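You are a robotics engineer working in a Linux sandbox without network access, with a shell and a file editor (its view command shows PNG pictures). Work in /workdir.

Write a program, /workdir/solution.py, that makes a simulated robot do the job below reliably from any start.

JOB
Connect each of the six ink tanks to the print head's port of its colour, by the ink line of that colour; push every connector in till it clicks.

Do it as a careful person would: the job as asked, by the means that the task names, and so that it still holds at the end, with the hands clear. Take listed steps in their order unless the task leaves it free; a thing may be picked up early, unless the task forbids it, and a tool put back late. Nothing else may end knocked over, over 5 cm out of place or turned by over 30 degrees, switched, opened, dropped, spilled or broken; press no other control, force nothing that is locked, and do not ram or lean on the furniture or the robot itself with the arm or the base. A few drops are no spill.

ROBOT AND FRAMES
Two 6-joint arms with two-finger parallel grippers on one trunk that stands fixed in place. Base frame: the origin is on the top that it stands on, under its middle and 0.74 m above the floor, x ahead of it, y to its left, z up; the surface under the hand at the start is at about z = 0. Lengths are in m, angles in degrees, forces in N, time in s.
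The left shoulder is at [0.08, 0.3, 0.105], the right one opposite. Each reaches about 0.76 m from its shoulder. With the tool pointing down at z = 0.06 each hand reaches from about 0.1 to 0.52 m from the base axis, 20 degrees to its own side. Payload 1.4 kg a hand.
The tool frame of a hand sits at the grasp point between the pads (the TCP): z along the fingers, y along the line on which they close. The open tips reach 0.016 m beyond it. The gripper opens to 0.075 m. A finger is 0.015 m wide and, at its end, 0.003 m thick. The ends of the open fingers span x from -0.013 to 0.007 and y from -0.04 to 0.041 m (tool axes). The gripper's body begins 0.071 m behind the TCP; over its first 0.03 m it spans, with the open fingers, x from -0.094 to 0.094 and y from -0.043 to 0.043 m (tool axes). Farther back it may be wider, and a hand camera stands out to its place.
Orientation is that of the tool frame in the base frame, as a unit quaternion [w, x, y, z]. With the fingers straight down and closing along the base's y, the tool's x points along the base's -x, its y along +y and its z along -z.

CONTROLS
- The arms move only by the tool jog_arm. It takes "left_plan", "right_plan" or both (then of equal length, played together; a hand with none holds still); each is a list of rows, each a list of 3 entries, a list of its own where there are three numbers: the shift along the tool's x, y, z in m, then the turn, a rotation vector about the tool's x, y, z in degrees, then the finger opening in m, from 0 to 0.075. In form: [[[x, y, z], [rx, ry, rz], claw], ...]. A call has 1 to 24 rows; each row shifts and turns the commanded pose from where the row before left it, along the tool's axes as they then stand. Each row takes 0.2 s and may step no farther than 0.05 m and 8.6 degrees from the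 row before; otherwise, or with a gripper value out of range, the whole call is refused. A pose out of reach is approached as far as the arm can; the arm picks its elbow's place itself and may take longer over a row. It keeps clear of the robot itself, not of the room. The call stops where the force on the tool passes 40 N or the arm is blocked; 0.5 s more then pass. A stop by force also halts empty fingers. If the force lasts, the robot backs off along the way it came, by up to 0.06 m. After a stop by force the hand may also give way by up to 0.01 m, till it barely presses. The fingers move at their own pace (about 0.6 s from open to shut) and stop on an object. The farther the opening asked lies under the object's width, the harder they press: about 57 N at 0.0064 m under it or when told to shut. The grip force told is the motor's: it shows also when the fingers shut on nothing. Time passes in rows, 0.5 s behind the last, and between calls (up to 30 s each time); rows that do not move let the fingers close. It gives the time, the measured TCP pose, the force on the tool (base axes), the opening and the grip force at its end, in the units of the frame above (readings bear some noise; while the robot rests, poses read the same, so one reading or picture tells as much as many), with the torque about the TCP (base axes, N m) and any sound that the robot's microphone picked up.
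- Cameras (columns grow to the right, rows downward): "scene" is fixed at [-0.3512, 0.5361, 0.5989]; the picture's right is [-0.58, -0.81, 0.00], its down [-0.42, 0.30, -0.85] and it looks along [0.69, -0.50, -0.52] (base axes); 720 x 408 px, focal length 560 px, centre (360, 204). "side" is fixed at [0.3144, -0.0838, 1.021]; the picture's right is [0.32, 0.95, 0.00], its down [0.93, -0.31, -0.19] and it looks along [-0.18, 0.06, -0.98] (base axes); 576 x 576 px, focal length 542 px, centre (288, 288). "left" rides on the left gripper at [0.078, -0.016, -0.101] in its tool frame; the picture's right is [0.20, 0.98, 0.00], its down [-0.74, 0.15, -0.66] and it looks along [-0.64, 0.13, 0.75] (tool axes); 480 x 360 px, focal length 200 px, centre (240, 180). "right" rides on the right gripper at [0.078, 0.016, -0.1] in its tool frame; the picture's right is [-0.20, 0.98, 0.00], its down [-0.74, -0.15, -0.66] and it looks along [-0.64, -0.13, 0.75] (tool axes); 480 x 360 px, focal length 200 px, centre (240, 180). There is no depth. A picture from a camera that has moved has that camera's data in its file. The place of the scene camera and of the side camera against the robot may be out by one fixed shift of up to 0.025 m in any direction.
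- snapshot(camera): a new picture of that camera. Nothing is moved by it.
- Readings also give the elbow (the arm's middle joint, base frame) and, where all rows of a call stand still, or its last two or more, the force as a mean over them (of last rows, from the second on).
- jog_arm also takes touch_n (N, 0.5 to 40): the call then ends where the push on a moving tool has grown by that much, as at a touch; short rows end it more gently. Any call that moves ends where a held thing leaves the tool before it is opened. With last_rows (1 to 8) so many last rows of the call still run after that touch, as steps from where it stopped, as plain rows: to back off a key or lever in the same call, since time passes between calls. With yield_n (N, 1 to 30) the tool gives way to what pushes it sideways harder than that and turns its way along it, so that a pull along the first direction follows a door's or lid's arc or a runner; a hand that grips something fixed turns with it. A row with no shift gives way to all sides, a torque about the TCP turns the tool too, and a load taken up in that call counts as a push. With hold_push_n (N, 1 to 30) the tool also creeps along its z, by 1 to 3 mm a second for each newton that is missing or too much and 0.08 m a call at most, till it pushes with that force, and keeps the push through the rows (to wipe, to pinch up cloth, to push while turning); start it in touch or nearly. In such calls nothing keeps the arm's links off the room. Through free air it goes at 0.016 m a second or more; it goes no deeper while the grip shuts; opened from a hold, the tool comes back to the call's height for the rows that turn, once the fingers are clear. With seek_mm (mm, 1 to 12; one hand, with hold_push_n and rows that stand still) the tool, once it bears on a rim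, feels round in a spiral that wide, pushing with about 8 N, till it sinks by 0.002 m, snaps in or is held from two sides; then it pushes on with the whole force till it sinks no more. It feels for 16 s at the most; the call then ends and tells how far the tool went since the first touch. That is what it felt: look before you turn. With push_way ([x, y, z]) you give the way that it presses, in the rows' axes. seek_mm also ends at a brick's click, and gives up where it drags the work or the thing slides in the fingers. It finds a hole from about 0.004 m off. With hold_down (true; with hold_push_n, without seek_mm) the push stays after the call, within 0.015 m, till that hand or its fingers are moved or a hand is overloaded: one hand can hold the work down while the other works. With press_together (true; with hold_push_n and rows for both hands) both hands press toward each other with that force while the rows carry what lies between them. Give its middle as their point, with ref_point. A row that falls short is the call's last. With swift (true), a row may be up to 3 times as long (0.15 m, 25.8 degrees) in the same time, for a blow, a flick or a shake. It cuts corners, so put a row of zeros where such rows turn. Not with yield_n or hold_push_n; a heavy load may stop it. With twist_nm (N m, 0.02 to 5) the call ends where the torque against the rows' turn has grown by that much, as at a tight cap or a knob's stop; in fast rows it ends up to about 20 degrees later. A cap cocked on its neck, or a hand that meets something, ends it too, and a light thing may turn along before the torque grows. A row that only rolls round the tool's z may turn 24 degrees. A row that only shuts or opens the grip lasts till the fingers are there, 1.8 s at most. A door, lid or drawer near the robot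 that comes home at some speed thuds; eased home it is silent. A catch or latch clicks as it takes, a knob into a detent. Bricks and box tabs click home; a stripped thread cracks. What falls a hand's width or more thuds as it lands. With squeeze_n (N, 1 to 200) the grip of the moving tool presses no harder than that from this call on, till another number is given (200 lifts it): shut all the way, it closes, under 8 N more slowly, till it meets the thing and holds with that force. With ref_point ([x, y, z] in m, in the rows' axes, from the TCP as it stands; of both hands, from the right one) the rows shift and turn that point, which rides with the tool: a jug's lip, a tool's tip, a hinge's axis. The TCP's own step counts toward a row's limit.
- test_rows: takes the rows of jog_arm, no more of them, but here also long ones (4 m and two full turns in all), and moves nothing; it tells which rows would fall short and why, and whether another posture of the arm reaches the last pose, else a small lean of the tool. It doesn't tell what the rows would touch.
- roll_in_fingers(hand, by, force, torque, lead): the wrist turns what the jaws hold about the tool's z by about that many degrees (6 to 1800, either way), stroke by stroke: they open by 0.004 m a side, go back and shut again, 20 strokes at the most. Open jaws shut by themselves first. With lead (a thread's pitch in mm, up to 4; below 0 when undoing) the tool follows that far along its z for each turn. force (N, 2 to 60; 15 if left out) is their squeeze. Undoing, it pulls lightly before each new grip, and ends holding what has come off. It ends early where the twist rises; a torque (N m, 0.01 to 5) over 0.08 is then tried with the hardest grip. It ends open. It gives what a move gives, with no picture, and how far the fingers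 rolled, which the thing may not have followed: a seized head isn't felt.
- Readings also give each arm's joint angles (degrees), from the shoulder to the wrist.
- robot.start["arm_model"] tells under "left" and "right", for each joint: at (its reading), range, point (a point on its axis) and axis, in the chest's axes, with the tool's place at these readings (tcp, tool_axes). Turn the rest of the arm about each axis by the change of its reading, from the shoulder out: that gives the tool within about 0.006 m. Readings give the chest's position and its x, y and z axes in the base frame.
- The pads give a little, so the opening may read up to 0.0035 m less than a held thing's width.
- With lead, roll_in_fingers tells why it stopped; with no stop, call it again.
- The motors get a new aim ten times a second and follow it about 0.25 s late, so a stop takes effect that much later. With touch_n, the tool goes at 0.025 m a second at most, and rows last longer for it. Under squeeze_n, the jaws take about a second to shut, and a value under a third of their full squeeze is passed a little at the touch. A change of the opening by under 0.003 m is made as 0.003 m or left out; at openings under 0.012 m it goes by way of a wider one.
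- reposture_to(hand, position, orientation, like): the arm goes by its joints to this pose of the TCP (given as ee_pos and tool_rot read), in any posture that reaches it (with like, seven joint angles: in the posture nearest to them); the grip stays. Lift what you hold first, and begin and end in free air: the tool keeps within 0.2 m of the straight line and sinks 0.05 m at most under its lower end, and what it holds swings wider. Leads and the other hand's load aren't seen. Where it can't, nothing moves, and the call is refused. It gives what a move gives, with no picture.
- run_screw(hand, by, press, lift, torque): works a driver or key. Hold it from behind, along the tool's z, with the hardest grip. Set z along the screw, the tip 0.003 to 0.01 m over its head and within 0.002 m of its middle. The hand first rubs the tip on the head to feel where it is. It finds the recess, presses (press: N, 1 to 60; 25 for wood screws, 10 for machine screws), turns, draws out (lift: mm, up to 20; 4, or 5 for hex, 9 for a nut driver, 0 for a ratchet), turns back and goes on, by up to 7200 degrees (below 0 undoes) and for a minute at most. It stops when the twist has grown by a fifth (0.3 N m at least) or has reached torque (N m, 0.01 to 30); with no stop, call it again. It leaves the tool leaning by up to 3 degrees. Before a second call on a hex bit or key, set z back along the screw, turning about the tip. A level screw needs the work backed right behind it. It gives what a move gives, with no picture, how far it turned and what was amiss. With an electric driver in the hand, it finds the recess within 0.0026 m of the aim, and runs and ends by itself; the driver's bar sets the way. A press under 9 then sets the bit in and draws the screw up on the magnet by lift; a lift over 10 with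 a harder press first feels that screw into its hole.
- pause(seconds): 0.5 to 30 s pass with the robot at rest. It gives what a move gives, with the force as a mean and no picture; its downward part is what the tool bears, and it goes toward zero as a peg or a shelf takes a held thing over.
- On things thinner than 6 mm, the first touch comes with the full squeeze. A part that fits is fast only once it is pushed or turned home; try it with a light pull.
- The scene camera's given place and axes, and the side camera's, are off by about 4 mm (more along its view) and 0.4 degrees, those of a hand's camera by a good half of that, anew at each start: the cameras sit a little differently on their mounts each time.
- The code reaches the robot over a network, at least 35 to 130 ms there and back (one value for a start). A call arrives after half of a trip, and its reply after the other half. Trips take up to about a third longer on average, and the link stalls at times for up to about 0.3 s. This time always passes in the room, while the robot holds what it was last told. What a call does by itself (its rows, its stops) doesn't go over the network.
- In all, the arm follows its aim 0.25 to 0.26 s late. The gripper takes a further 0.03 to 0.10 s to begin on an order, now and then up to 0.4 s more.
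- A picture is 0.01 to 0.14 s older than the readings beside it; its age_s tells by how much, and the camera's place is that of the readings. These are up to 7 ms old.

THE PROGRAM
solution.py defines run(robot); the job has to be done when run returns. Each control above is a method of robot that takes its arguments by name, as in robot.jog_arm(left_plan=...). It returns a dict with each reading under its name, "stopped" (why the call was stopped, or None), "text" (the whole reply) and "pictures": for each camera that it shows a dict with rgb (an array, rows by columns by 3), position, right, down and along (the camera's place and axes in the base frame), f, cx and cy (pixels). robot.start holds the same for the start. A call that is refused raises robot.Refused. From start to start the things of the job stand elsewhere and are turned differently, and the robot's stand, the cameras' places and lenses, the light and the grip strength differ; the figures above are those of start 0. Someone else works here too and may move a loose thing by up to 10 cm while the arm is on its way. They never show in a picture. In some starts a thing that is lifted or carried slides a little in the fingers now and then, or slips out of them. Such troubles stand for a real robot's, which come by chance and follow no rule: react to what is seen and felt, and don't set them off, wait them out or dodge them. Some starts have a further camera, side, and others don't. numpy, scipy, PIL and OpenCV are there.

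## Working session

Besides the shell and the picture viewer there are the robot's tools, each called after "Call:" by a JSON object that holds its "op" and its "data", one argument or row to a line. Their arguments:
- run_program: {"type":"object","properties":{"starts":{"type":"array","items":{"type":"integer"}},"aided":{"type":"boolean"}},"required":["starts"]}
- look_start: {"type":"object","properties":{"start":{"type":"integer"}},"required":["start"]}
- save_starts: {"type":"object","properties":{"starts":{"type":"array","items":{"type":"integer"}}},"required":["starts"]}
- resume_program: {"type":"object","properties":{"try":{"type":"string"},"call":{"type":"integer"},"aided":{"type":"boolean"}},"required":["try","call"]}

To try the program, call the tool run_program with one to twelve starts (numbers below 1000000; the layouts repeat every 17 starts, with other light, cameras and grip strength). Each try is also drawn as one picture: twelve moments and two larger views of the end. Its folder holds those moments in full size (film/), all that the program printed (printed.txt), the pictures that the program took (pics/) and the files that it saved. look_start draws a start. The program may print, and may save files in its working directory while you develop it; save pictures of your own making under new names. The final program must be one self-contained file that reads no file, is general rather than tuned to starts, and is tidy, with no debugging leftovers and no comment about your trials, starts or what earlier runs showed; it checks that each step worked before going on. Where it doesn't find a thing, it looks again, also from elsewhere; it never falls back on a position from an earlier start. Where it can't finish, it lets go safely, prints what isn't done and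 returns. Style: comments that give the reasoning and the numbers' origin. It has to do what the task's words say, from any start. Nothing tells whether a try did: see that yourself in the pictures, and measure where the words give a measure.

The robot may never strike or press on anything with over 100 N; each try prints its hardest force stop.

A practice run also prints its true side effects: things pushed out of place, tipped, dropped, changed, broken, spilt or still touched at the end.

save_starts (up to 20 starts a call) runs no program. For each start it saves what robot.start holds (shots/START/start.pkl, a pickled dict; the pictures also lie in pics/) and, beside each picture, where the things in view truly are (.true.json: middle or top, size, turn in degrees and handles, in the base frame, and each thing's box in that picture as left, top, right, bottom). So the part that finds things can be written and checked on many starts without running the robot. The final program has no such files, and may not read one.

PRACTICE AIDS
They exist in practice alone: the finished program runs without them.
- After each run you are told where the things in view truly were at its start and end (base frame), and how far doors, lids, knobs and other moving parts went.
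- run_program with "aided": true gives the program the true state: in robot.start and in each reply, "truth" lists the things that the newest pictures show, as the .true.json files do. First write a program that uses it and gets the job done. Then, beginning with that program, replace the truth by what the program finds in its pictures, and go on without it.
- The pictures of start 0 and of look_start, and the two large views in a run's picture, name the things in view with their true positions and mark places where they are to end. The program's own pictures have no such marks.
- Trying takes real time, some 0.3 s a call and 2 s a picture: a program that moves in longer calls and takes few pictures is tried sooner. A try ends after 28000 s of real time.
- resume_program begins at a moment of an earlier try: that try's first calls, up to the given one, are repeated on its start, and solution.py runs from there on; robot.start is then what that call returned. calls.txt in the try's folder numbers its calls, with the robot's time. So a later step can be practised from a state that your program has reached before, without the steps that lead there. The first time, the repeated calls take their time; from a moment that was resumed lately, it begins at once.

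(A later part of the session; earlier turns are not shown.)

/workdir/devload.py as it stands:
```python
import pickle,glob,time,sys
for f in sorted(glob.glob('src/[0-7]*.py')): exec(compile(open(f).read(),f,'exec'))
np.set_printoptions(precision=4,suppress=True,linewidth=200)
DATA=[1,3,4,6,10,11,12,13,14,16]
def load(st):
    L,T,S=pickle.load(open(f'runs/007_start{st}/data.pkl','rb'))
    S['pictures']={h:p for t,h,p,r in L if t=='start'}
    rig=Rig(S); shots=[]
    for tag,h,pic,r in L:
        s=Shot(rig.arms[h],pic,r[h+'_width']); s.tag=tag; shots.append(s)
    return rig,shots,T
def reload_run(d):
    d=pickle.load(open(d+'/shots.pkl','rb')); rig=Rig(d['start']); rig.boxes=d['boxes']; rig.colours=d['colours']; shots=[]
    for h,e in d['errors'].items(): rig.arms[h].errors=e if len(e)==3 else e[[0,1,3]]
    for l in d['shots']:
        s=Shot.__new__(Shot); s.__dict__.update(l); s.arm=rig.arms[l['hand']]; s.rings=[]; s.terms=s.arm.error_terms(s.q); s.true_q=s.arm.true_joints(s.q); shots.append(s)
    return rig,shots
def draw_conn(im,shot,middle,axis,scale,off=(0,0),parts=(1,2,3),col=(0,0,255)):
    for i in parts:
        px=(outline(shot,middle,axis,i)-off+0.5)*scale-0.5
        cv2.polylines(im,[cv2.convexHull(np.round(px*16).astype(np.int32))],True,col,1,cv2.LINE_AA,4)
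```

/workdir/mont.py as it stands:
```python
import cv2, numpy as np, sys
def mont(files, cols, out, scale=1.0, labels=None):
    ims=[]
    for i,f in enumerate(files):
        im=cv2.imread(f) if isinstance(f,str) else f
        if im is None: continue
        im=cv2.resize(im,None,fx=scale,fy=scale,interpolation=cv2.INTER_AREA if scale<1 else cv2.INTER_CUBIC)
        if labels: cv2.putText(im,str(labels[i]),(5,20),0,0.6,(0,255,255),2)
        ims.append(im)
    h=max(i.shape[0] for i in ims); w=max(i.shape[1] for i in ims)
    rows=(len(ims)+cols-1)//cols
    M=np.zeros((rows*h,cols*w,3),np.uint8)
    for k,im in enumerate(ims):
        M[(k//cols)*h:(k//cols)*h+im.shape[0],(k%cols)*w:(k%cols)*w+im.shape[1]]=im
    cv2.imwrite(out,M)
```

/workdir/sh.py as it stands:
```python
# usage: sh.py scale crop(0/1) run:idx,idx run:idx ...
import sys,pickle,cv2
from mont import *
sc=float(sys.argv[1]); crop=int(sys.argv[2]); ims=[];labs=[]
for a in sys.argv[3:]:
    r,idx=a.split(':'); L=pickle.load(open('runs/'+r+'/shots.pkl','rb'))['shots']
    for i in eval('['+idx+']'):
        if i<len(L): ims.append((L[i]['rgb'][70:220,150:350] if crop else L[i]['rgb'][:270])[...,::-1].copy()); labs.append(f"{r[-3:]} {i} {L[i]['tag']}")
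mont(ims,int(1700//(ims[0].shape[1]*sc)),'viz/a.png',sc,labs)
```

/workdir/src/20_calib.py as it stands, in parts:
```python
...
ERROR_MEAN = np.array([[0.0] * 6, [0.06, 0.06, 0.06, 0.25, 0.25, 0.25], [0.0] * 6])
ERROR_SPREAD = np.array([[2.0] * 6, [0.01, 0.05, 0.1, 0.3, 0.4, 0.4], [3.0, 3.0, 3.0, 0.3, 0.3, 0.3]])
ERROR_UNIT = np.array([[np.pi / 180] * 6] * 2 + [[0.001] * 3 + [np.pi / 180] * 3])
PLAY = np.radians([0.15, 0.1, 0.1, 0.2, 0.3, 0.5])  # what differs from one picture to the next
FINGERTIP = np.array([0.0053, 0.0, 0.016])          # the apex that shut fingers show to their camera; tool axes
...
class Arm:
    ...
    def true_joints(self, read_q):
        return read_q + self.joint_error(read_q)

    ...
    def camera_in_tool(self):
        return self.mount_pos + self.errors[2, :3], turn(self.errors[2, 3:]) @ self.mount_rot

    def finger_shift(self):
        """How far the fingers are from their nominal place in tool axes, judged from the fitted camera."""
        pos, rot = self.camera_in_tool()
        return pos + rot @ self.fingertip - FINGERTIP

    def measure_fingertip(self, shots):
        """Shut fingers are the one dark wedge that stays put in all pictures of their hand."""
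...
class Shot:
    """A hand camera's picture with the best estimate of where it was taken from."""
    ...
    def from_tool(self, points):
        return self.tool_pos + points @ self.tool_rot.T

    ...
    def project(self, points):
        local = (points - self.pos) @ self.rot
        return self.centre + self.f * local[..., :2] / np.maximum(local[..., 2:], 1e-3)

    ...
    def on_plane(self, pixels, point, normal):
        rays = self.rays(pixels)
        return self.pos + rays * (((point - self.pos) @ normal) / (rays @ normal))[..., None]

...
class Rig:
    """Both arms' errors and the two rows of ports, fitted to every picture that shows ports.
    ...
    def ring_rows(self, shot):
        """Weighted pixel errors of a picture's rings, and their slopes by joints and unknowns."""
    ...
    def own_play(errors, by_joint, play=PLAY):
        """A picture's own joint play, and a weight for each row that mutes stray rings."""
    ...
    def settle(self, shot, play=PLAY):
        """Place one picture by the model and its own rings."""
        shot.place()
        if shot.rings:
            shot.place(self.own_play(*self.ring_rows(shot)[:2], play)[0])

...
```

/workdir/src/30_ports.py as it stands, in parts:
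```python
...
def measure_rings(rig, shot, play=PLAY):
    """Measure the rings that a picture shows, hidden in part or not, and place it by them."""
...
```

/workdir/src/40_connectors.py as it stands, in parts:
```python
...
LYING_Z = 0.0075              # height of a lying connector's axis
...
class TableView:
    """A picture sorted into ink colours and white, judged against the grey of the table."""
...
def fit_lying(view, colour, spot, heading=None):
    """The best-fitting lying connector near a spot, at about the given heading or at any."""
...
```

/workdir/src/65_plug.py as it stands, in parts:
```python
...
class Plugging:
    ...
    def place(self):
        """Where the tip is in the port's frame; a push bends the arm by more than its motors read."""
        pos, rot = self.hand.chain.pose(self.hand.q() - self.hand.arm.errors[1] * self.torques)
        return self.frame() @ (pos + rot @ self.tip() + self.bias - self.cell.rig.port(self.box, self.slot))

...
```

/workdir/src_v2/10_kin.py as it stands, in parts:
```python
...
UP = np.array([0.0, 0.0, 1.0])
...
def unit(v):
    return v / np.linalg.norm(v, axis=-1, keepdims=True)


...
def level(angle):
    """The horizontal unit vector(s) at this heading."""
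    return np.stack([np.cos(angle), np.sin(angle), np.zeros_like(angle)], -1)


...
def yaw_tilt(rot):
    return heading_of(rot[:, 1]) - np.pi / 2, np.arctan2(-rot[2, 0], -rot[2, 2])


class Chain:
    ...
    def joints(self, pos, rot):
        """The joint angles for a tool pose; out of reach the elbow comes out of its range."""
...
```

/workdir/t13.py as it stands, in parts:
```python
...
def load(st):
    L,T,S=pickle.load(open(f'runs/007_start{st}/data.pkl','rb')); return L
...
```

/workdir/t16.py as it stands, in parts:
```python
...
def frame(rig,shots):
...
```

View /workdir/viz/a.png

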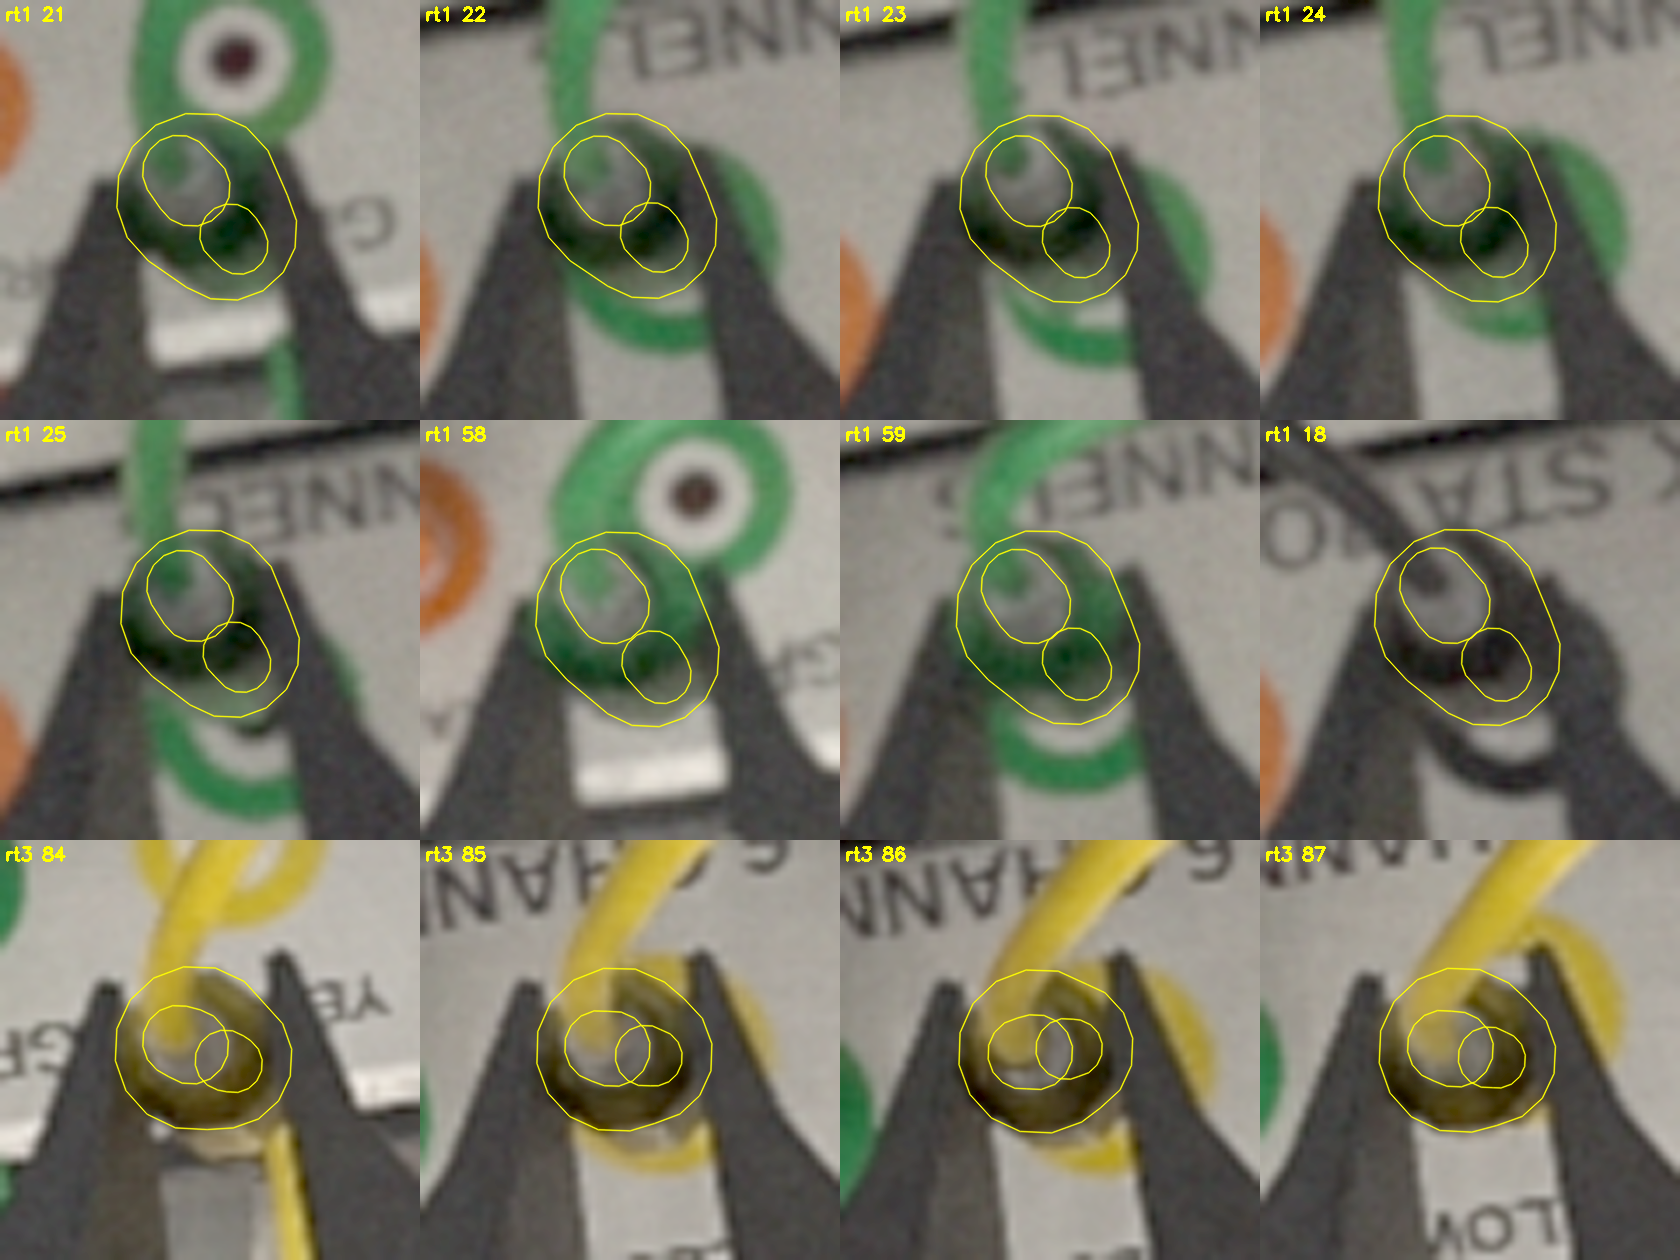

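```bash
cd /workdir && for r in 1 3 6 12; do echo == $r; grep -B3 -E "down \[.* 1[2-9]\.[0-9]?\]|down \[.* 2[0-9]\.[0-9]?\]" runs/012_start$r/dev.txt | cut -c1-130 | sed 's/  */ /g' | head -10; done; python3 sh.py 1.17 0 012_start1:54,55,60,61 012_start3:44,45 012_start6:48,49 012_start12:60,61 012_start10:78,79
```

```text
== 1
 choose cyan 1 plug rank -0.3 cost 1.0 [ 0.2451 -0.1327] -90 ('l', array([ 0., 43.])) None tg 0.0 t 610 # 54
 sight True [ 0.2433 -0.1361] -91 [0.94 0.73] moved 3.8
 down [ 1. -0.6 -0. ] 
 down [-0.4 -2.9 14.2] stopped in row 3 (left hand): the force on the tool changed by as much
--
 choose cyan 1 plug rank 0.8 cost 4.0 [ 0.2434 -0.1324] -92 ('l', array([ 0., 43.])) None tg 0.0 t 685 # 60
 sight True [ 0.2408 -0.1358] -92 [0.93 0.74] moved 4.2
 down [ 0.3 -0.3 0.2] 
 down [ 0.6 -1.7 14.4] stopped in row 3 (left hand): the force on the tool changed by as much
== 3
 choose orange 1 plug rank 0.0 cost 0.0 [ 0.2608 -0.2935] -69 ('r', array([ 0., 43.])) None tg 0.0 t 446 # 44
 sight True [ 0.2583 -0.301 ] -65 [0.92 0.5 ] moved 7.9
 down [-1.1 0.1 1. ] 
 down [ 3.3 0.5 13.2] stopped in row 2 (right hand): the force on the tool changed by as muc
== 6
 choose cyan 1 plug rank 0.2 cost 1.0 [ 0.2685 -0.1728] -85 ('l', array([ 0., 43.])) None tg 1.0 t 567 # 48
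 sight True [ 0.2638 -0.1755] -85 [0.94 0.76] moved 5.4
 down [ 0.3 -0.2 1.3] 
 down [ 0.1 -2.7 15.8] stopped in row 3 (left hand): the force on the tool changed by as much
== 12
 choose yellow 1 move rank 0.0 cost 3.6 [ 0.1419 -0.3824] -111 ('r', array([0., 0.])) (array([ 0.18 , -0.3824]), -90) tg 0.0 t 60
 sight True [ 0.1377 -0.3837] -111 [0.86 0.55] moved 4.4
 down [-1. -0.7 0.8] 
 down [-0.1 -0.3 12.2] 
 choose yellow 1 move rank 1.0 cost 6.6 [ 0.1416 -0.3815] -111 ('r', array([0., 0.])) (array([ 0.18 , -0.3815]), -90) tg 0.0 t 61
 sight True [ 0.1375 -0.3835] -111 [0.86 0.58] moved 4.5
 down [-1.2 -0.5 2.2] 
 down [-1. -0.1 15.6] 
 choose yellow 1 move rank 2.0 cost 9.6 [ 0.1415 -0.3821] -111 ('r', array([0., 0.])) (array([ 0.18 , -0.3821]), -90) tg 0.0 t 64
 sight True [ 0.1371 -0.383 ] -111 [0.86 0.58] moved 4.5
```

View /workdir/viz/a.png

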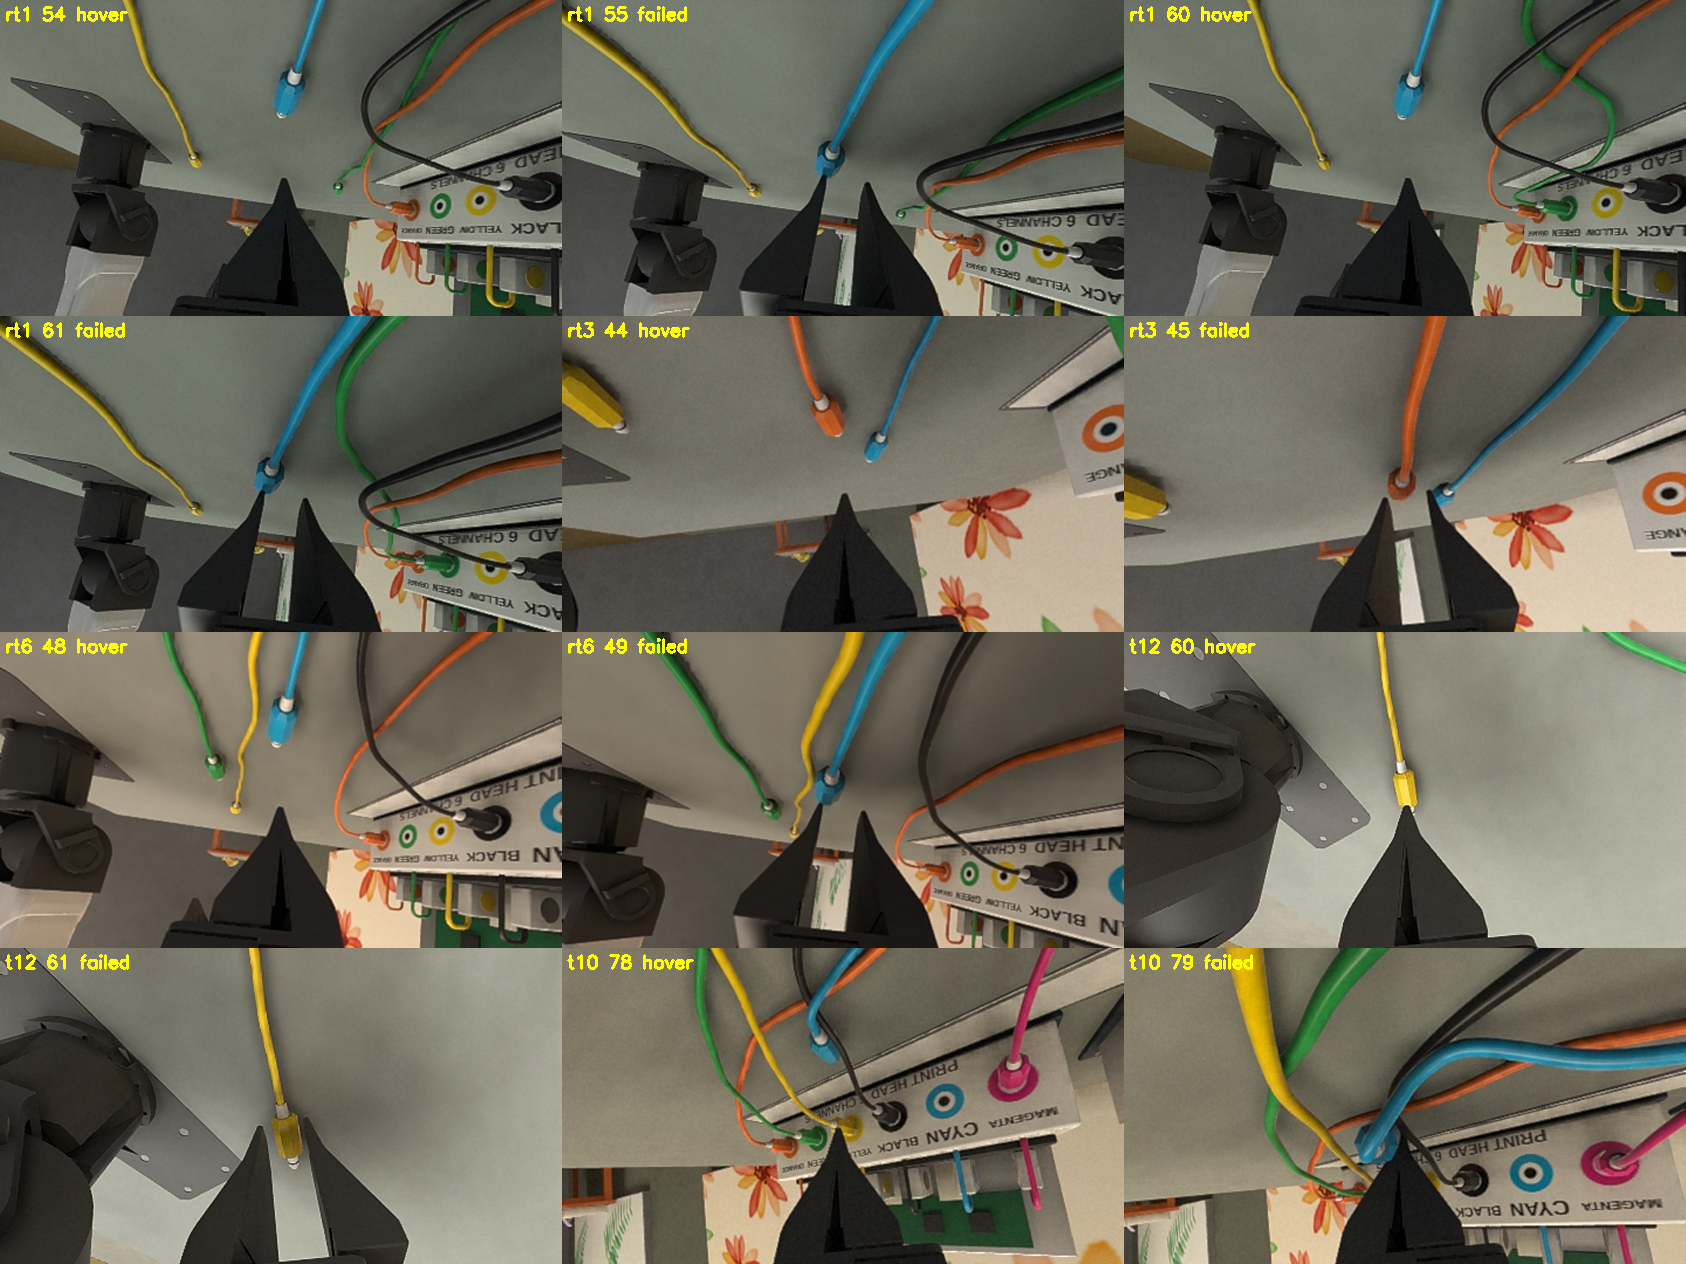

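```bash
cd /workdir && cat > t23.py <<'E'
from devload import *
def note_truth(r):pass
for r,idx,col in (('012_start1',(54,55,60,61,75),'cyan'),('012_start6',(48,49),'cyan'),('012_start3',(44,45),'orange')):
    rig,S=reload_run('runs/'+r)
    for i in idx:
        s=S[i]
        if s.tag=='hover': used=s.used
        tr=[t for t in (s.truth or []) if col in t['name'] and np.linalg.norm(np.array(t['centre'])-used[1])<0.05]
        v=TableView(rig,s); f=fit_lying(v,col,used[1],used[2])
        tip=s.from_tool(np.array([0,0,0.016]))
        print(r,i,s.tag,'fit',f.middle[:2],'%.0f'%np.degrees(f.heading),f.fit.round(2),'truth',tr and (np.round(tr[0]['centre'],4),tr[0].get('turn')),'tip',tip,'q',np.degrees(s.q).round(1),'dq',np.degrees(s.arm.chain.joints(s.tool_pos,s.tool_rot)-s.arm.true_joints(s.q)).round(2))
E
python3 t23.py 2>&1 | cut -c1-260
```

```text
012_start1 54 hover fit [ 0.2433 -0.1361] -91 [0.93 0.74] truth (array([ 0.245, -0.139,  0.008]), None) tip [ 0.2479 -0.1344  0.0663] q [-62.3  17.2 102.2  18.7  18.   16. ] dq [ 0.07  0.12 -0.22  0.18 -0.16 -0.09]
012_start1 55 failed fit [ 0.2327 -0.1414] -92 [0.79 0.43] truth (array([ 0.238, -0.139,  0.008]), None) tip [ 0.2449 -0.1386  0.0204] q [-62.2  21.1 108.6   7.7  19.6  16.8] dq [-0.03  0.12 -0.22  0.17  0.04 -0.  ]
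012_start1 60 hover fit [ 0.2408 -0.1358] -92 [0.93 0.74] truth (array([ 0.243, -0.138,  0.008]), None) tip [ 0.2486 -0.1307  0.0666] q [-61.5  17.4 101.5  20.4  20.   17.8] dq [ 0.11  0.11 -0.21  0.21 -0.21 -0.11]
012_start1 61 failed fit [ 0.2322 -0.1389] -92 [0.81 0.32] truth (array([ 0.237, -0.138,  0.008]), None) tip [ 0.2432 -0.1367  0.0205] q [-62.3  21.  108.4   8.8  19.8  17.7] dq [-0.02  0.12 -0.22  0.17  0.04 -0.  ]
012_start1 75 hover fit [ 0.2436 -0.1325] -90 [0.94 0.72] truth (array([ 0.246, -0.135,  0.008]), None) tip [ 0.2476 -0.1276  0.0664] q [-62.1  16.1 103.4  18.8  17.5  15. ] dq [ 0.08  0.04 -0.01  0.05 -0.28 -0.1 ]
012_start6 48 hover fit [ 0.2635 -0.1755] -85 [0.93 0.78] truth (array([ 0.258, -0.179,  0.008]), None) tip [ 0.2729 -0.1753  0.0647] q [-61.8  26.6  89.6  22.8  19.1  14.7] dq [-0.06  0.04 -0.29  0.03 -0.14 -0.22]
012_start6 49 failed fit [ 0.2579 -0.1905] -108 [0.49 0.04] truth (array([ 0.251, -0.179,  0.008]), None) tip [ 0.267 -0.18   0.02 ] q [-62.4  29.5  96.1  12.6  19.2  13.7] dq [-0.14  0.05 -0.25  0.14  0.01 -0.08]
012_start3 44 hover fit [ 0.2583 -0.301 ] -65 [0.91 0.5 ] truth (array([ 0.26 , -0.303,  0.009]), None) tip [ 0.2622 -0.2951  0.0625] q [ 27.2 -14.2 131.9  68.8  44.7  99.3] dq [-0.09  0.17 -0.13  0.15  0.26  0.52]
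012_start3 45 failed fit [ 0.2608 -0.3087] -78 [0.83 0.01] truth (array([ 0.259, -0.306,  0.009]), None) tip [ 0.2629 -0.2984  0.0168] q [ 27.2 -14.5 143.4  52.4  46.4  93.2] dq [ 0.04  0.18 -0.15  0.05  0.03  0.01]
```

```bash
cd /workdir && cat t16.py | head -40; python3 - <<'E'
import pickle
d=pickle.load(open('/workdir/runs/012_start10/shots.pkl','rb'))
print([s['tag'] for s in d['shots']][:24]); print(d['shots'][-1]['truth'][:2]); 
import numpy as np
np.set_printoptions(precision=2,suppress=True,linewidth=200)
for st in (1,3,6,10,12,14):
    d=pickle.load(open(f'/workdir/runs/012_start{st}/shots.pkl','rb'))
    for h,e in d['errors'].items(): print(st,h[0],np.degrees(e[0]),np.degrees(e[1]),e[2,:3]*1e3,np.degrees(e[2,3:]))
E
```

```text
exec(open('devload.py').read())
def frame(rig,shots):
    A=[];B=[]
    tb=Table(rig)
    for s in shots[-12:]:
        for t in s.truth or []:
            m=np.array(t['centre']); c=t['name'].split()[0]
            if m[2]>0.038 and m[0]>0.42:
                p=min((tb.seat(b,c) for b in (0,1)),key=lambda p:abs(p[1]-m[1])); A.append(m[:2]);B.append(p[:2])
    A=np.array(A);B=np.array(B); a=A-A.mean(0); b=B-B.mean(0)
    th=np.arctan2((a[:,0]*b[:,1]-a[:,1]*b[:,0]).sum(),(a*b).sum()); R=about(2,th)[:2,:2]
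    return lambda m: np.r_[R@(np.array(m)[:2]-A.mean(0))+B.mean(0),m[2]]
if __name__=='__main__':
  for r in sys.argv[1:]:
    rig,shots=reload_run('runs/'+r); T=frame(rig,shots); out=[]
    for i,s in enumerate(shots):
        if s.tag=='hover':
            c,m,h=s.used; ts=[T(t['centre']) for t in s.truth if t['name'].startswith(c)]
            if not ts: continue
            t=min(ts,key=lambda t:np.linalg.norm(t-m))
            if np.linalg.norm(t-m)>0.05: continue
            F=np.array([level(h),level(h+np.pi/2)]); y,tl=np.degrees(yaw_tilt(s.tool_rot))
            out.append('%s%d t%d: %5.1f %4.1f |%5.1f %4.1f'%(s.hand[0],i,tl,*(F@(m-t)*1e3),*(F@(s.prior[0]-t)*1e3)))
    print(r); print('\n'.join('   '.join(out[k:k+4]) for k in range(0,len(out),4)))
['table', 'table', 'table', 'table', 'table', 'table', 'table', 'table', 'table', 'table', 'table', 'table', 'table', 'table', 'table', 'table', 'hover', 'held', 'held', 'table', 'hover', 'held', 'held', 'hover']
[{'name': 'yellow connector', 'centre': [0.173, 0.092, 0.008], 'size': [0.015, 0.015, 0.05], 'yaw': 15.0, 'tilt': 90, 'foot_top_z': [0.0, 0.016]}, {'name': 'yellow connector', 'centre': [0.428, -0.288, 0.04], 'size': [0.015, 0.015, 0.05], 'yaw': 90.0, 'tilt': 91, 'foot_top_z': [0.032, 0.048]}]
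1 l [ 0.76 -0.25 -0.05  1.21  0.68  5.63] [0.06 0.07 0.08 0.34 0.21 0.25] [ 1.13 -1.71 -2.33] [0.09 0.15 0.16]
1 r [ 0.79 -0.14 -0.32 -0.27  0.63  2.22] [0.06 0.06 0.06 0.11 0.13 0.25] [-1.44  0.12 -1.77] [0.07 0.08 0.04]
3 l [ 0.87 -0.67  1.06  3.04 -1.14 -0.27] [0.06 0.06 0.05 0.19 0.27 0.25] [-1.27  3.15  1.08] [ 0.15  0.22 -0.07]
3 r [ 1.09  0.13 -0.28  0.15 -2.32  0.96] [0.06 0.08 0.07 0.12 0.41 0.25] [ 0.52 -2.83 -3.7 ] [ 0.38 -0.09  0.08]
6 l [ 0.08 -0.04 -0.59 -0.15 -3.17  3.29] [0.06 0.07 0.09 0.28 0.17 0.25] [ 0.78 -2.4  -5.58] [ 0.05 -0.08  0.12]
6 r [ 0.98 -0.27 -0.52 -2.49 -0.05 -3.71] [0.06 0.07 0.08 0.25 0.27 0.25] [ 0.5   1.25 -2.77] [ 0.1  -0.06 -0.11]
10 l [-0.06  0.79 -0.82  2.63 -0.74  3.2 ] [0.06 0.06 0.07 0.23 0.24 0.25] [-0.66 -2.03 -3.04] [-0.19 -0.04  0.12]
10 r [ 0.93  0.09 -0.33  1.17  1.61  0.49] [0.06 0.06 0.1  0.15 0.4  0.25] [ 3.18  3.04 -6.05] [ 0.06  0.02 -0.04]
12 l [ 1.41 -0.28  0.37  1.98  1.74 -0.09] [0.06 0.09 0.07 0.26 0.35 0.25] [ 1.86  3.71 -2.17] [ 0.09  0.02 -0.09]
12 r [ 0.44  0.07 -0.12 -0.8  -1.07  1.91] [ 0.06  0.05  0.07 -0.02  0.42  0.25] [-4.93 -3.78 -1.11] [0.1  0.11 0.11]
14 l [-0.91 -0.36 -0.25  0.83  0.09 -1.1 ] [0.06 0.08 0.07 0.26 0.3  0.25] [ 1.29  1.15 -2.6 ] [ 0.04  0.1  -0.05]
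14 r [-1.18 -0.09  0.1   2.61 -0.76  2.98] [0.06 0.07 0.07 0.12 0.38 0.25] [-1.13 -1.36  1.42] [-0.14  0.04  0.09]
```

```bash
cd /workdir && python3 t16.py 012_start{1,3,6,10,12,14} | cut -c1-170
```

```text
012_start1
r16 t43:  -0.1 -1.6 | -4.3 -1.3   r20 t43:   0.7  2.4 | -2.9  3.8   r36 t42:   1.1 -2.9 | -2.9 -6.3   r40 t42:   1.7  2.7 | -3.0  2.8
r44 t42:   1.3 -1.6 | -2.9 -3.6   l47 t42:   0.2  2.8 | -4.0  5.7   l50 t42:   2.9 -1.9 | -2.1 -4.5   l54 t43:   1.0  2.0 | -2.4  3.7
r57 t42:   1.4  2.6 |  0.4  3.4   l60 t42:   1.7  1.7 | -1.8  4.0   l63 t0:  -3.6 -1.4 |  2.6  3.6   l66 t42:   3.3 -1.9 | -0.9 -4.4
r70 t0:  -3.4  2.4 | -2.7  3.2   r72 t42:   2.4  2.9 | -0.4  3.4   l75 t42:   1.4  1.4 | -2.8  5.3
012_start3
r16 t43:   0.8 -3.8 | -0.7 -3.8   r27 t42:  -1.0  1.5 | 21.3  1.8   r28 t44:   1.2  1.0 | -0.9  1.5   r31 t43:   4.2 -3.9 | -2.2 -2.2
r35 t42:   5.9 -5.5 |  8.4  5.2   r39 t43:   2.8 -0.2 | -0.6  5.8   r42 t0:  -7.3  3.0 | -5.2  5.9   r44 t42:   5.4 -0.3 | -0.4  5.2
r47 t42:   4.6 -1.5 | -1.2  5.8   l50 t0:  -3.5 -3.6 |  8.1 -9.3   l53 t42:  -1.5  0.2 | -2.0 -3.5   l58 t42:   2.0  4.8 | -1.9  5.0
l61 t0:  -4.9 -6.2 |  7.7 -3.5   l64 t42:  -1.8  0.7 | -2.7 -3.7   r68 t0: -10.1  4.7 | -6.0  7.8   r71 t0:  -9.5  5.1 | -6.3  7.7
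r74 t0:  -9.6  4.9 | -6.0  8.5   r77 t0:  -9.0  4.7 | -5.9  6.7   r83 t42:   3.4  2.0 | -0.3  4.5   r90 t42:   2.4  0.5 |  1.8  2.9
012_start6
r23 t43:   2.2  1.4 | -1.5 -5.8   r27 t0:  -3.6  2.0 | -4.3  3.1   r30 t42:   5.9  2.5 |  0.3  3.9   r35 t43:   0.2 -1.2 | -2.4 -3.4
r38 t42:   5.9  3.5 |  1.1  4.4   l41 t0:   1.9 -7.1 |  1.3 -1.0   l44 t42:   5.0 -5.8 | -1.5 -4.5   l48 t43:   0.8 -1.0 | -1.5  3.9
r51 t42:  -1.2 -0.4 | -2.9 -3.9   r55 t0:  -3.0  1.3 | -2.8  3.8   r57 t42:   1.5  3.2 | -0.9  3.8   l60 t42:   0.6 -1.1 | -2.2  3.6
r63 t42:   3.6  5.5 |  5.9 -3.6   r67 t43:  -0.5  1.2 | -3.4 -5.0
012_start10
r23 t42:  -0.5 -3.0 |  2.0 -3.4   r27 t42:   2.2  2.5 | -2.9  4.8   r30 t42:   2.5  1.2 | -1.8  7.2   r34 t42:   2.1 -2.8 | -2.7 -4.0
r37 t42:   3.9  1.8 |  4.0 -1.5   r43 t42:   4.7  0.1 |  2.0  0.4   r49 t42:   1.3  1.0 | 12.6 -0.6   r53 t42:   5.2 -3.9 | -1.7 -3.5
r57 t42:   5.5 -3.6 | 29.8  1.3   r58 t43:   6.6 -3.4 |  5.5 -3.6   r61 t43:   2.9  0.6 |  0.9  2.0   l64 t0:  -2.6 -2.9 | -4.6 -3.6
l74 t42:   3.0 -2.7 |  3.4 -5.5   r78 t42:  14.2 -2.0 |  3.2  3.6   r81 t42:   0.7 -0.1 |  4.7  4.7   r84 t19:  12.0 -0.9 |  8.4  2.4
r88 t42:   2.3  2.2 |  0.9  5.4   r91 t43:   6.4 -3.7 |  6.5 -3.2   r94 t19:   9.2 -0.9 |  7.0  2.0   l97 t0:  -3.7 -2.0 | -0.5 -2.8
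l99 t0:  -3.4 -1.1 |  0.9 -3.3   l101 t0:  -3.9 -0.4 |  0.1 -2.5   l103 t0:  -3.9 -1.6 |  0.1 -3.2   l105 t0:  -4.1 -1.1 | -0.0 -3.5
l107 t0:  -3.9 -0.3 | -0.2 -2.9   l109 t0:  -4.2 -1.8 | -2.4 -6.4   l111 t0:  -3.6 -1.3 | -1.4 -6.4   l113 t0:  -4.2 -2.1 | -2.3 -5.9
l115 t0:  -3.7 -2.0 | -2.6 -6.0   l117 t0:  -2.9 -1.8 | -1.4 -5.7   l119 t0:  -2.3 -2.2 | -1.8 -6.2   l121 t0:  -3.0 -1.9 | -2.0 -6.1
r122 t42:   0.6  0.4 |  3.7  5.3   r126 t42:   2.6  0.4 | -0.3  6.6   r127 t42:   3.1  0.5 | -0.3  6.6   r128 t0:   8.4 -1.3 |  2.6  6.1
r131 t0:   6.3  0.4 | -0.0  6.3   r134 t43:   4.7  0.0 | -0.5  7.3   r135 t43:  10.6 -0.4 |  0.9  7.2   r139 t0:   6.5 -0.0 |  2.4  5.2
r142 t42:  11.6 -1.0 |  4.4  1.8
012_start12
r23 t43:   0.8 -4.2 | -2.8 -3.2   r32 t43:  -2.8  2.3 | -0.8  6.4   r35 t43:   4.3 -8.0 |  1.8 -8.0   r39 t42:  -0.3  2.5 | -1.6  5.2
r42 t43:   3.2 -4.1 |  2.1 -5.2   r46 t43:   1.7  0.8 | -2.9  3.0   r49 t42:  -1.3  0.3 |  1.5 -0.8   r53 t42:   4.2 -4.0 | -3.1 -3.7
r56 t42:   2.2 -4.3 |  5.0 -0.7   r60 t0:  -3.2  0.0 | -5.9  3.5   r63 t0:  -3.4 -0.2 | -6.7  2.9   r66 t0:  -3.7 -0.8 | -6.1  3.0
r69 t0:  -3.1 -0.1 | -6.4  3.7   r72 t0:  -3.2  0.2 | -6.4  3.3   r77 t42:   1.1  1.7 | -2.3  4.9
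012_start14
r20 t42:  -0.6  2.1 | -3.7  3.3   r24 t42:   1.4  1.4 | -2.0  2.2   r28 t42:   2.9 -2.8 | -1.9 -4.0   r31 t43:   3.7 -3.2 | -1.3 -4.3
l37 t43:   1.3 -2.6 |  5.8 -1.7   r41 t0:  -2.4  1.9 | -2.9  4.4   r43 t42:   1.5  2.6 | -1.5  3.6   r46 t42:   1.3  0.3 |  3.3  4.7
r50 t42:   7.9 -7.9 |  0.2 -7.6   r53 t42:  10.2 -5.8 |  8.9 -7.4   r57 t42:   2.3  1.3 | -1.6  4.5
```

```bash
cd /workdir && cat > t24.py <<'E'
# compare calibration variants on hover sightings of aided runs
exec(open('t16.py').read().split("if __name__")[0])
import copy
TIPW=[0.0]
def solve(self, rounds=2):
    arms = list(self.arms.values())
    mean, spread = np.tile((ERROR_MEAN * ERROR_UNIT).ravel(), 2), np.tile((ERROR_SPREAD * ERROR_UNIT).ravel(), 2)
    for _ in range(rounds):
        now = np.concatenate([arm.errors.ravel() for arm in arms])
        normal = np.diag(np.r_[spread**-2.0, np.ones(6)])
        pull = np.r_[(mean - now) / spread**2, np.zeros(6)]
        for k,arm in enumerate(arms):
            pos,rot=arm.camera_in_tool(); ray=rot@arm.fingertip
            across=np.eye(3)-np.outer(unit(ray),unit(ray))
            rows=np.zeros((3,42)); rows[:,18*k+12:18*k+18]=across@np.hstack([np.eye(3),np.cross(np.eye(3),ray).T])*TIPW[0]
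            normal+=rows.T@rows; pull-=rows.T@(across@arm.finger_shift())*TIPW[0]
        for shot in self.shots:
            shot.place()
            if shot.rings:
                errors, by_joint, rows = self.ring_rows(shot)
                weight = self.own_play(errors, by_joint)[1]
                errors, by_joint, rows = errors * weight, by_joint * weight[:, None], rows * weight[:, None]
                information = np.linalg.inv(np.eye(len(errors)) + (by_joint * PLAY**2) @ by_joint.T)
                normal += rows.T @ information @ rows
                pull += rows.T @ information @ errors
        step = np.linalg.solve(normal, pull)
        for arm, change in zip(arms, step[:36].reshape(2, 3, 6)):
            arm.errors = arm.errors + change
        self.boxes = self.boxes + step[36:].reshape(2, 3)
    for shot in self.shots:
        self.settle(shot)
Rig.solve=solve
res={}
for r in sys.argv[1:]:
    rig,shots=reload_run('runs/'+r)
    for a in rig.arms.values(): a.measure_fingertip([s for s in shots[:16] if s.arm is a])
    hov=[]
    for i,s in enumerate(shots):
        if s.tag=='hover':
            c,m,h=s.used; hov.append((s,c,s.project(m),h))
        measure_rings(rig,s)
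    e0={h:a.errors.copy() for h,a in rig.arms.items()}
    for name,w,sel in (('base',0,0),('tip',1/0.0005,0),('all',0,1),('tip+all',1/0.0005,1),('survey',0,2),('survey+tip',2000,2)):
        TIPW[0]=w
        rig.shots=[s for i,s in enumerate(shots) if i<16 or (len(s.rings)>2 and sel<2 and (s.tag=='held' or sel==1 and s.tag!='final'))]
        rig.solve(3); T=frame(rig,shots); E=[]; seen=[]
        for s,c,px,h in hov:
            rig.settle(s); m=s.on_plane(px,LYING_Z*UP,UP)
            ts=[T(t['centre']) for t in s.truth if t['name'].startswith(c) and t['centre'][2]<0.0095]
            if not ts: continue
            t=min(ts,key=lambda t:np.linalg.norm(t-m))+[0.0015,0,0]-0.0015*level(h)
            if np.linalg.norm(t-m)>0.05 or yaw_tilt(s.tool_rot)[1]<0.6 or any(np.linalg.norm(t-o)<0.03 for o in seen): continue
            seen.append(t)
            E.append(np.array([level(h),level(h+np.pi/2)])@(m-t)*1e3)
        E=np.array(E); res.setdefault(name,[]).append(E)
        print(r,'%-10s'%name,'along %.1f+-%.1f max %.1f lat +-%.1f'%(E[:,0].mean(),E[:,0].std(),np.abs(E[:,0]).max(),E[:,1].std()),[(a.finger_shift()*1e3).round(1) for a in rig.arms.values()])
for n,E in res.items(): E=np.vstack(E); print(n,E.mean(0),E.std(0))
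E
python3 t24.py 012_start{1,3,6,10,12,14} | cut -c1-150
```

```text
012_start1 base       along 2.7+-1.0 max 4.2 lat +-0.7 [array([ 0.6, -1.4, -2.8]), array([-1.8,  1.4, -1.7])]
012_start1 tip        along 2.1+-0.9 max 3.7 lat +-0.8 [array([ 1.2, -0.9, -2.4]), array([-0.1,  0.7, -0.7])]
012_start1 all        along 2.9+-1.2 max 4.7 lat +-0.7 [array([ 0.9, -1.9, -3.5]), array([-2.1,  0.9, -1. ])]
012_start1 tip+all    along 2.3+-1.0 max 3.8 lat +-0.8 [array([ 1.7, -1.1, -3.2]), array([-0.9,  0.5,  0.2])]
012_start1 survey     along 2.5+-1.2 max 4.8 lat +-1.2 [array([ 1.4, -0.5, -2. ]), array([-1. ,  0.7, -0.6])]
012_start1 survey+tip along 2.4+-1.4 max 5.3 lat +-1.3 [array([ 1.3, -0.3, -2. ]), array([-0.3,  0.1,  0.2])]
012_start3 base       along 3.0+-2.5 max 7.4 lat +-2.1 [array([-1.2,  2.5,  1.2]), array([-0.9, -1.7, -4.7])]
012_start3 tip        along 2.1+-2.3 max 6.6 lat +-1.6 [array([-0.9,  1. ,  1.4]), array([ 1.3, -0.3, -2.9])]
012_start3 all        along 3.0+-2.3 max 6.6 lat +-1.8 [array([-1.1,  1.8,  2.4]), array([-0.1, -0.5, -3.8])]
012_start3 tip+all    along 2.6+-2.0 max 6.5 lat +-1.6 [array([-1.3,  1. ,  2.3]), array([ 0.8, -0.2, -2.5])]
012_start3 survey     along 3.1+-3.2 max 7.6 lat +-1.9 [array([-0.8,  2.2,  1.1]), array([-0.4, -1.1, -3.6])]
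012_start3 survey+tip along 2.6+-2.9 max 6.9 lat +-1.4 [array([-0.6,  0.5,  0.9]), array([ 1.2,  0. , -2.2])]
012_start6 base       along 3.5+-2.7 max 7.4 lat +-2.2 [array([ 0.8, -3.7, -5.1]), array([-1. ,  2.9, -3.7])]
012_start6 tip        along 2.1+-1.9 max 6.0 lat +-2.2 [array([ 2.9, -1.7, -5.4]), array([ 0.9,  1.4, -2.4])]
012_start6 all        along 3.4+-2.7 max 9.3 lat +-2.3 [array([ 1.2, -5.6, -4.8]), array([-0. ,  1.2, -4.1])]
012_start6 tip+all    along 2.5+-1.8 max 6.3 lat +-2.1 [array([ 2.9, -2. , -5.3]), array([ 0.9,  0.9, -2.8])]
012_start6 survey     along 4.4+-2.3 max 8.1 lat +-2.1 [array([ 3. , -1.2, -2.4]), array([-0.2,  1.1, -2. ])]
012_start6 survey+tip along 4.2+-2.2 max 7.3 lat +-2.1 [array([ 2.1, -0.5, -3.2]), array([ 0.6,  0.3, -1.1])]
012_start10 base       along 4.9+-2.7 max 11.5 lat +-1.0 [array([ 0.2, -2.5, -2.3]), array([ 1.9,  1.1, -7.5])]
012_start10 tip        along 4.0+-2.7 max 10.5 lat +-1.1 [array([ 0.9, -0.5, -1.7]), array([ 3.4,  1.1, -6.4])]
012_start10 all        along 4.7+-2.6 max 11.2 lat +-1.0 [array([ 0.2, -1.3, -1.6]), array([ 2.7,  1. , -6.9])]
012_start10 tip+all    along 4.4+-2.6 max 10.8 lat +-1.0 [array([ 0.6, -0.6, -1.2]), array([ 3.2,  1. , -6.4])]
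012_start10 survey     along 6.1+-2.7 max 12.5 lat +-1.5 [array([ 1.5, -0.7, -0.3]), array([ 2.8,  0.5, -5.1])]
012_start10 survey+tip along 6.1+-2.7 max 12.4 lat +-1.6 [array([ 0.8, -0.2, -1.1]), array([ 3. ,  0.7, -4.8])]
012_start12 base       along 2.8+-2.6 max 5.8 lat +-1.1 [array([ 1.3,  1.1, -2.2]), array([-3.7, -2. ,  0.1])]
012_start12 tip        along 2.0+-2.2 max 5.0 lat +-1.2 [array([ 1.3, -0.1, -2.1]), array([-1.9, -0.8,  1.8])]
012_start12 all        along 3.4+-1.7 max 5.8 lat +-0.8 [array([ 1.4,  2. , -2.4]), array([-3.9, -1.1,  1.3])]
012_start12 tip+all    along 2.8+-1.8 max 5.3 lat +-0.8 [array([ 1.5, -0.1, -2.3]), array([-2.6, -0.7,  2.6])]
012_start12 survey     along 3.0+-2.2 max 5.8 lat +-1.4 [array([ 1.3,  1.1, -2.1]), array([-2.5, -1.9,  2.2])]
012_start12 survey+tip along 2.5+-1.7 max 4.8 lat +-1.7 [array([ 1.3, -0.1, -2.1]), array([-1.9, -0.7,  3. ])]
012_start14 base       along 4.4+-3.4 max 11.8 lat +-2.2 [array([ 0.1,  1.6, -3.2]), array([-1.9, -0.9,  0.9])]
012_start14 tip        along 4.1+-3.4 max 11.7 lat +-2.2 [array([ 1.2,  0. , -2.1]), array([-1.3, -0.5,  1.5])]
012_start14 all        along 4.8+-3.3 max 12.0 lat +-1.7 [array([ 0.3,  1.7, -3.2]), array([-2.3, -0.5,  1.6])]
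012_start14 tip+all    along 4.6+-3.5 max 12.1 lat +-1.7 [array([ 1.2,  0. , -2.2]), array([-1.8, -0.4,  2.2])]
012_start14 survey     along 4.3+-2.8 max 10.5 lat +-2.1 [array([ 0.5,  1.8, -2.8]), array([-1.7, -0.9,  1.1])]
012_start14 survey+tip along 3.8+-2.9 max 10.3 lat +-2.2 [array([ 1.2, -0. , -2.1]), array([-1.2, -0.4,  1.7])]
base [ 3.5613 -0.4618] [2.6887 1.9444]
tip [ 2.7347 -0.3523] [2.5455 1.7272]
all [ 3.6949 -0.5829] [2.527  1.5832]
tip+all [ 3.1886 -0.4515] [2.445  1.5076]
survey [ 3.8912 -0.5027] [2.7693 1.9119]
survey+tip [ 3.612  -0.3466] [2.72   1.8042]
```

```bash
cd /workdir && cat > t25.py <<'E'
exec(open('devload.py').read())
from mont import *
ims=[];labs=[]
for r in sys.argv[1:]:
    d=pickle.load(open('runs/'+r+'/shots.pkl','rb')); rig=Rig(d['start'])
    for h,a in rig.arms.items():
        s=Shot(a,d['start']['pictures'][h],0.075); w=d['start'][h+'_width']
        pts=[]
        for side in (1,-1):
            p=(FINGERTIP+[0,side*(w/2+0.0012),0]-a.mount_pos)@a.mount_rot; px=s.centre+s.f*p[:2]/p[2]
            l,t=np.round(px).astype(int)-[14,12]; g=s.rgb[t:t+34,l:l+29].max(2).astype(float)
            bg=np.median(g[:5]); dk=np.clip((bg-g)/(bg-np.percentile(g,5)),0,1); dk[dk<0.3]=0
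            top=np.flatnonzero(dk.sum(1)>1.5)[0]; c=(dk[top+1:top+6]*np.arange(29)).sum()/dk[top+1:top+6].sum()
            pts.append([l+c,t+top,*px]); ims.append(s.rgb[t:t+34,l:l+29][...,::-1].copy()); labs.append('')
        pts=np.array(pts); ratio=(pts[0,0]-pts[1,0])/(pts[0,2]-pts[1,2])
        ray=unit(FINGERTIP-a.mount_pos); dist=np.linalg.norm(FINGERTIP-a.mount_pos)
        print(r,h,'w',w,'measured extra distance %.1f'%((1/ratio-1)*dist*1e3),'fitted %.1f'%(-d['errors'][h][2,:3]@ray*1e3))
mont(ims,12,'viz/a.png',4,labs)
E
python3 t25.py 012_start{1,3,6,10,12,14} 011_start{4,13}
```

```text
012_start1 left w 0.075 measured extra distance -0.5 fitted 2.8
012_start1 right w 0.075 measured extra distance -8.6 fitted 0.8
012_start3 left w 0.075 measured extra distance -2.8 fitted -1.9
012_start3 right w 0.075 measured extra distance -3.5 fitted 3.1
012_start6 left w 0.075 measured extra distance 15.3 fitted 5.4
012_start6 right w 0.075 measured extra distance 18.3 fitted 2.7
012_start10 left w 0.075 measured extra distance -5.5 fitted 2.4
012_start10 right w 0.075 measured extra distance -8.2 fitted 7.1
012_start12 left w 0.075 measured extra distance -0.4 fitted 2.4
012_start12 right w 0.075 measured extra distance -9.9 fitted -2.1
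012_start14 left w 0.075 measured extra distance -13.3 fitted 2.7
012_start14 right w 0.075 measured extra distance 6.9 fitted -2.0
011_start4 left w 0.0749 measured extra distance 13.1 fitted 2.4
011_start4 right w 0.0749 measured extra distance -4.7 fitted 3.8
011_start13 left w 0.0749 measured extra distance -0.9 fitted 4.3
011_start13 right w 0.0749 measured extra distance -3.3 fitted -0.9
```

```bash
cd /workdir && python3 - <<'E'
exec(open('devload.py').read())
from mont import *
ims=[];labs=[]
for r in ['012_start6','012_start10','012_start14']:
    d=pickle.load(open('runs/'+r+'/shots.pkl','rb')); rig=Rig(d['start'])
    for h,a in rig.arms.items():
        s=Shot(a,d['start']['pictures'][h],0.075); im=s.rgb[110:230,150:330][...,::-1].copy(); im=cv2.resize(im,None,fx=3,fy=3,interpolation=cv2.INTER_CUBIC)
        for side in (1,-1):
            p=(FINGERTIP+[0,side*(0.0375+0.0012),0]-a.mount_pos)@a.mount_rot; px=s.centre+s.f*p[:2]/p[2]
            cv2.circle(im,tuple(((px-[150,110]+0.5)*3).astype(int)),2,(0,0,255),-1)
        ims.append(im); labs.append(r+h+' f%.1f'%s.f)
mont(ims,3,'viz/a.png',1,labs)
E
```

```text
(no output)
```

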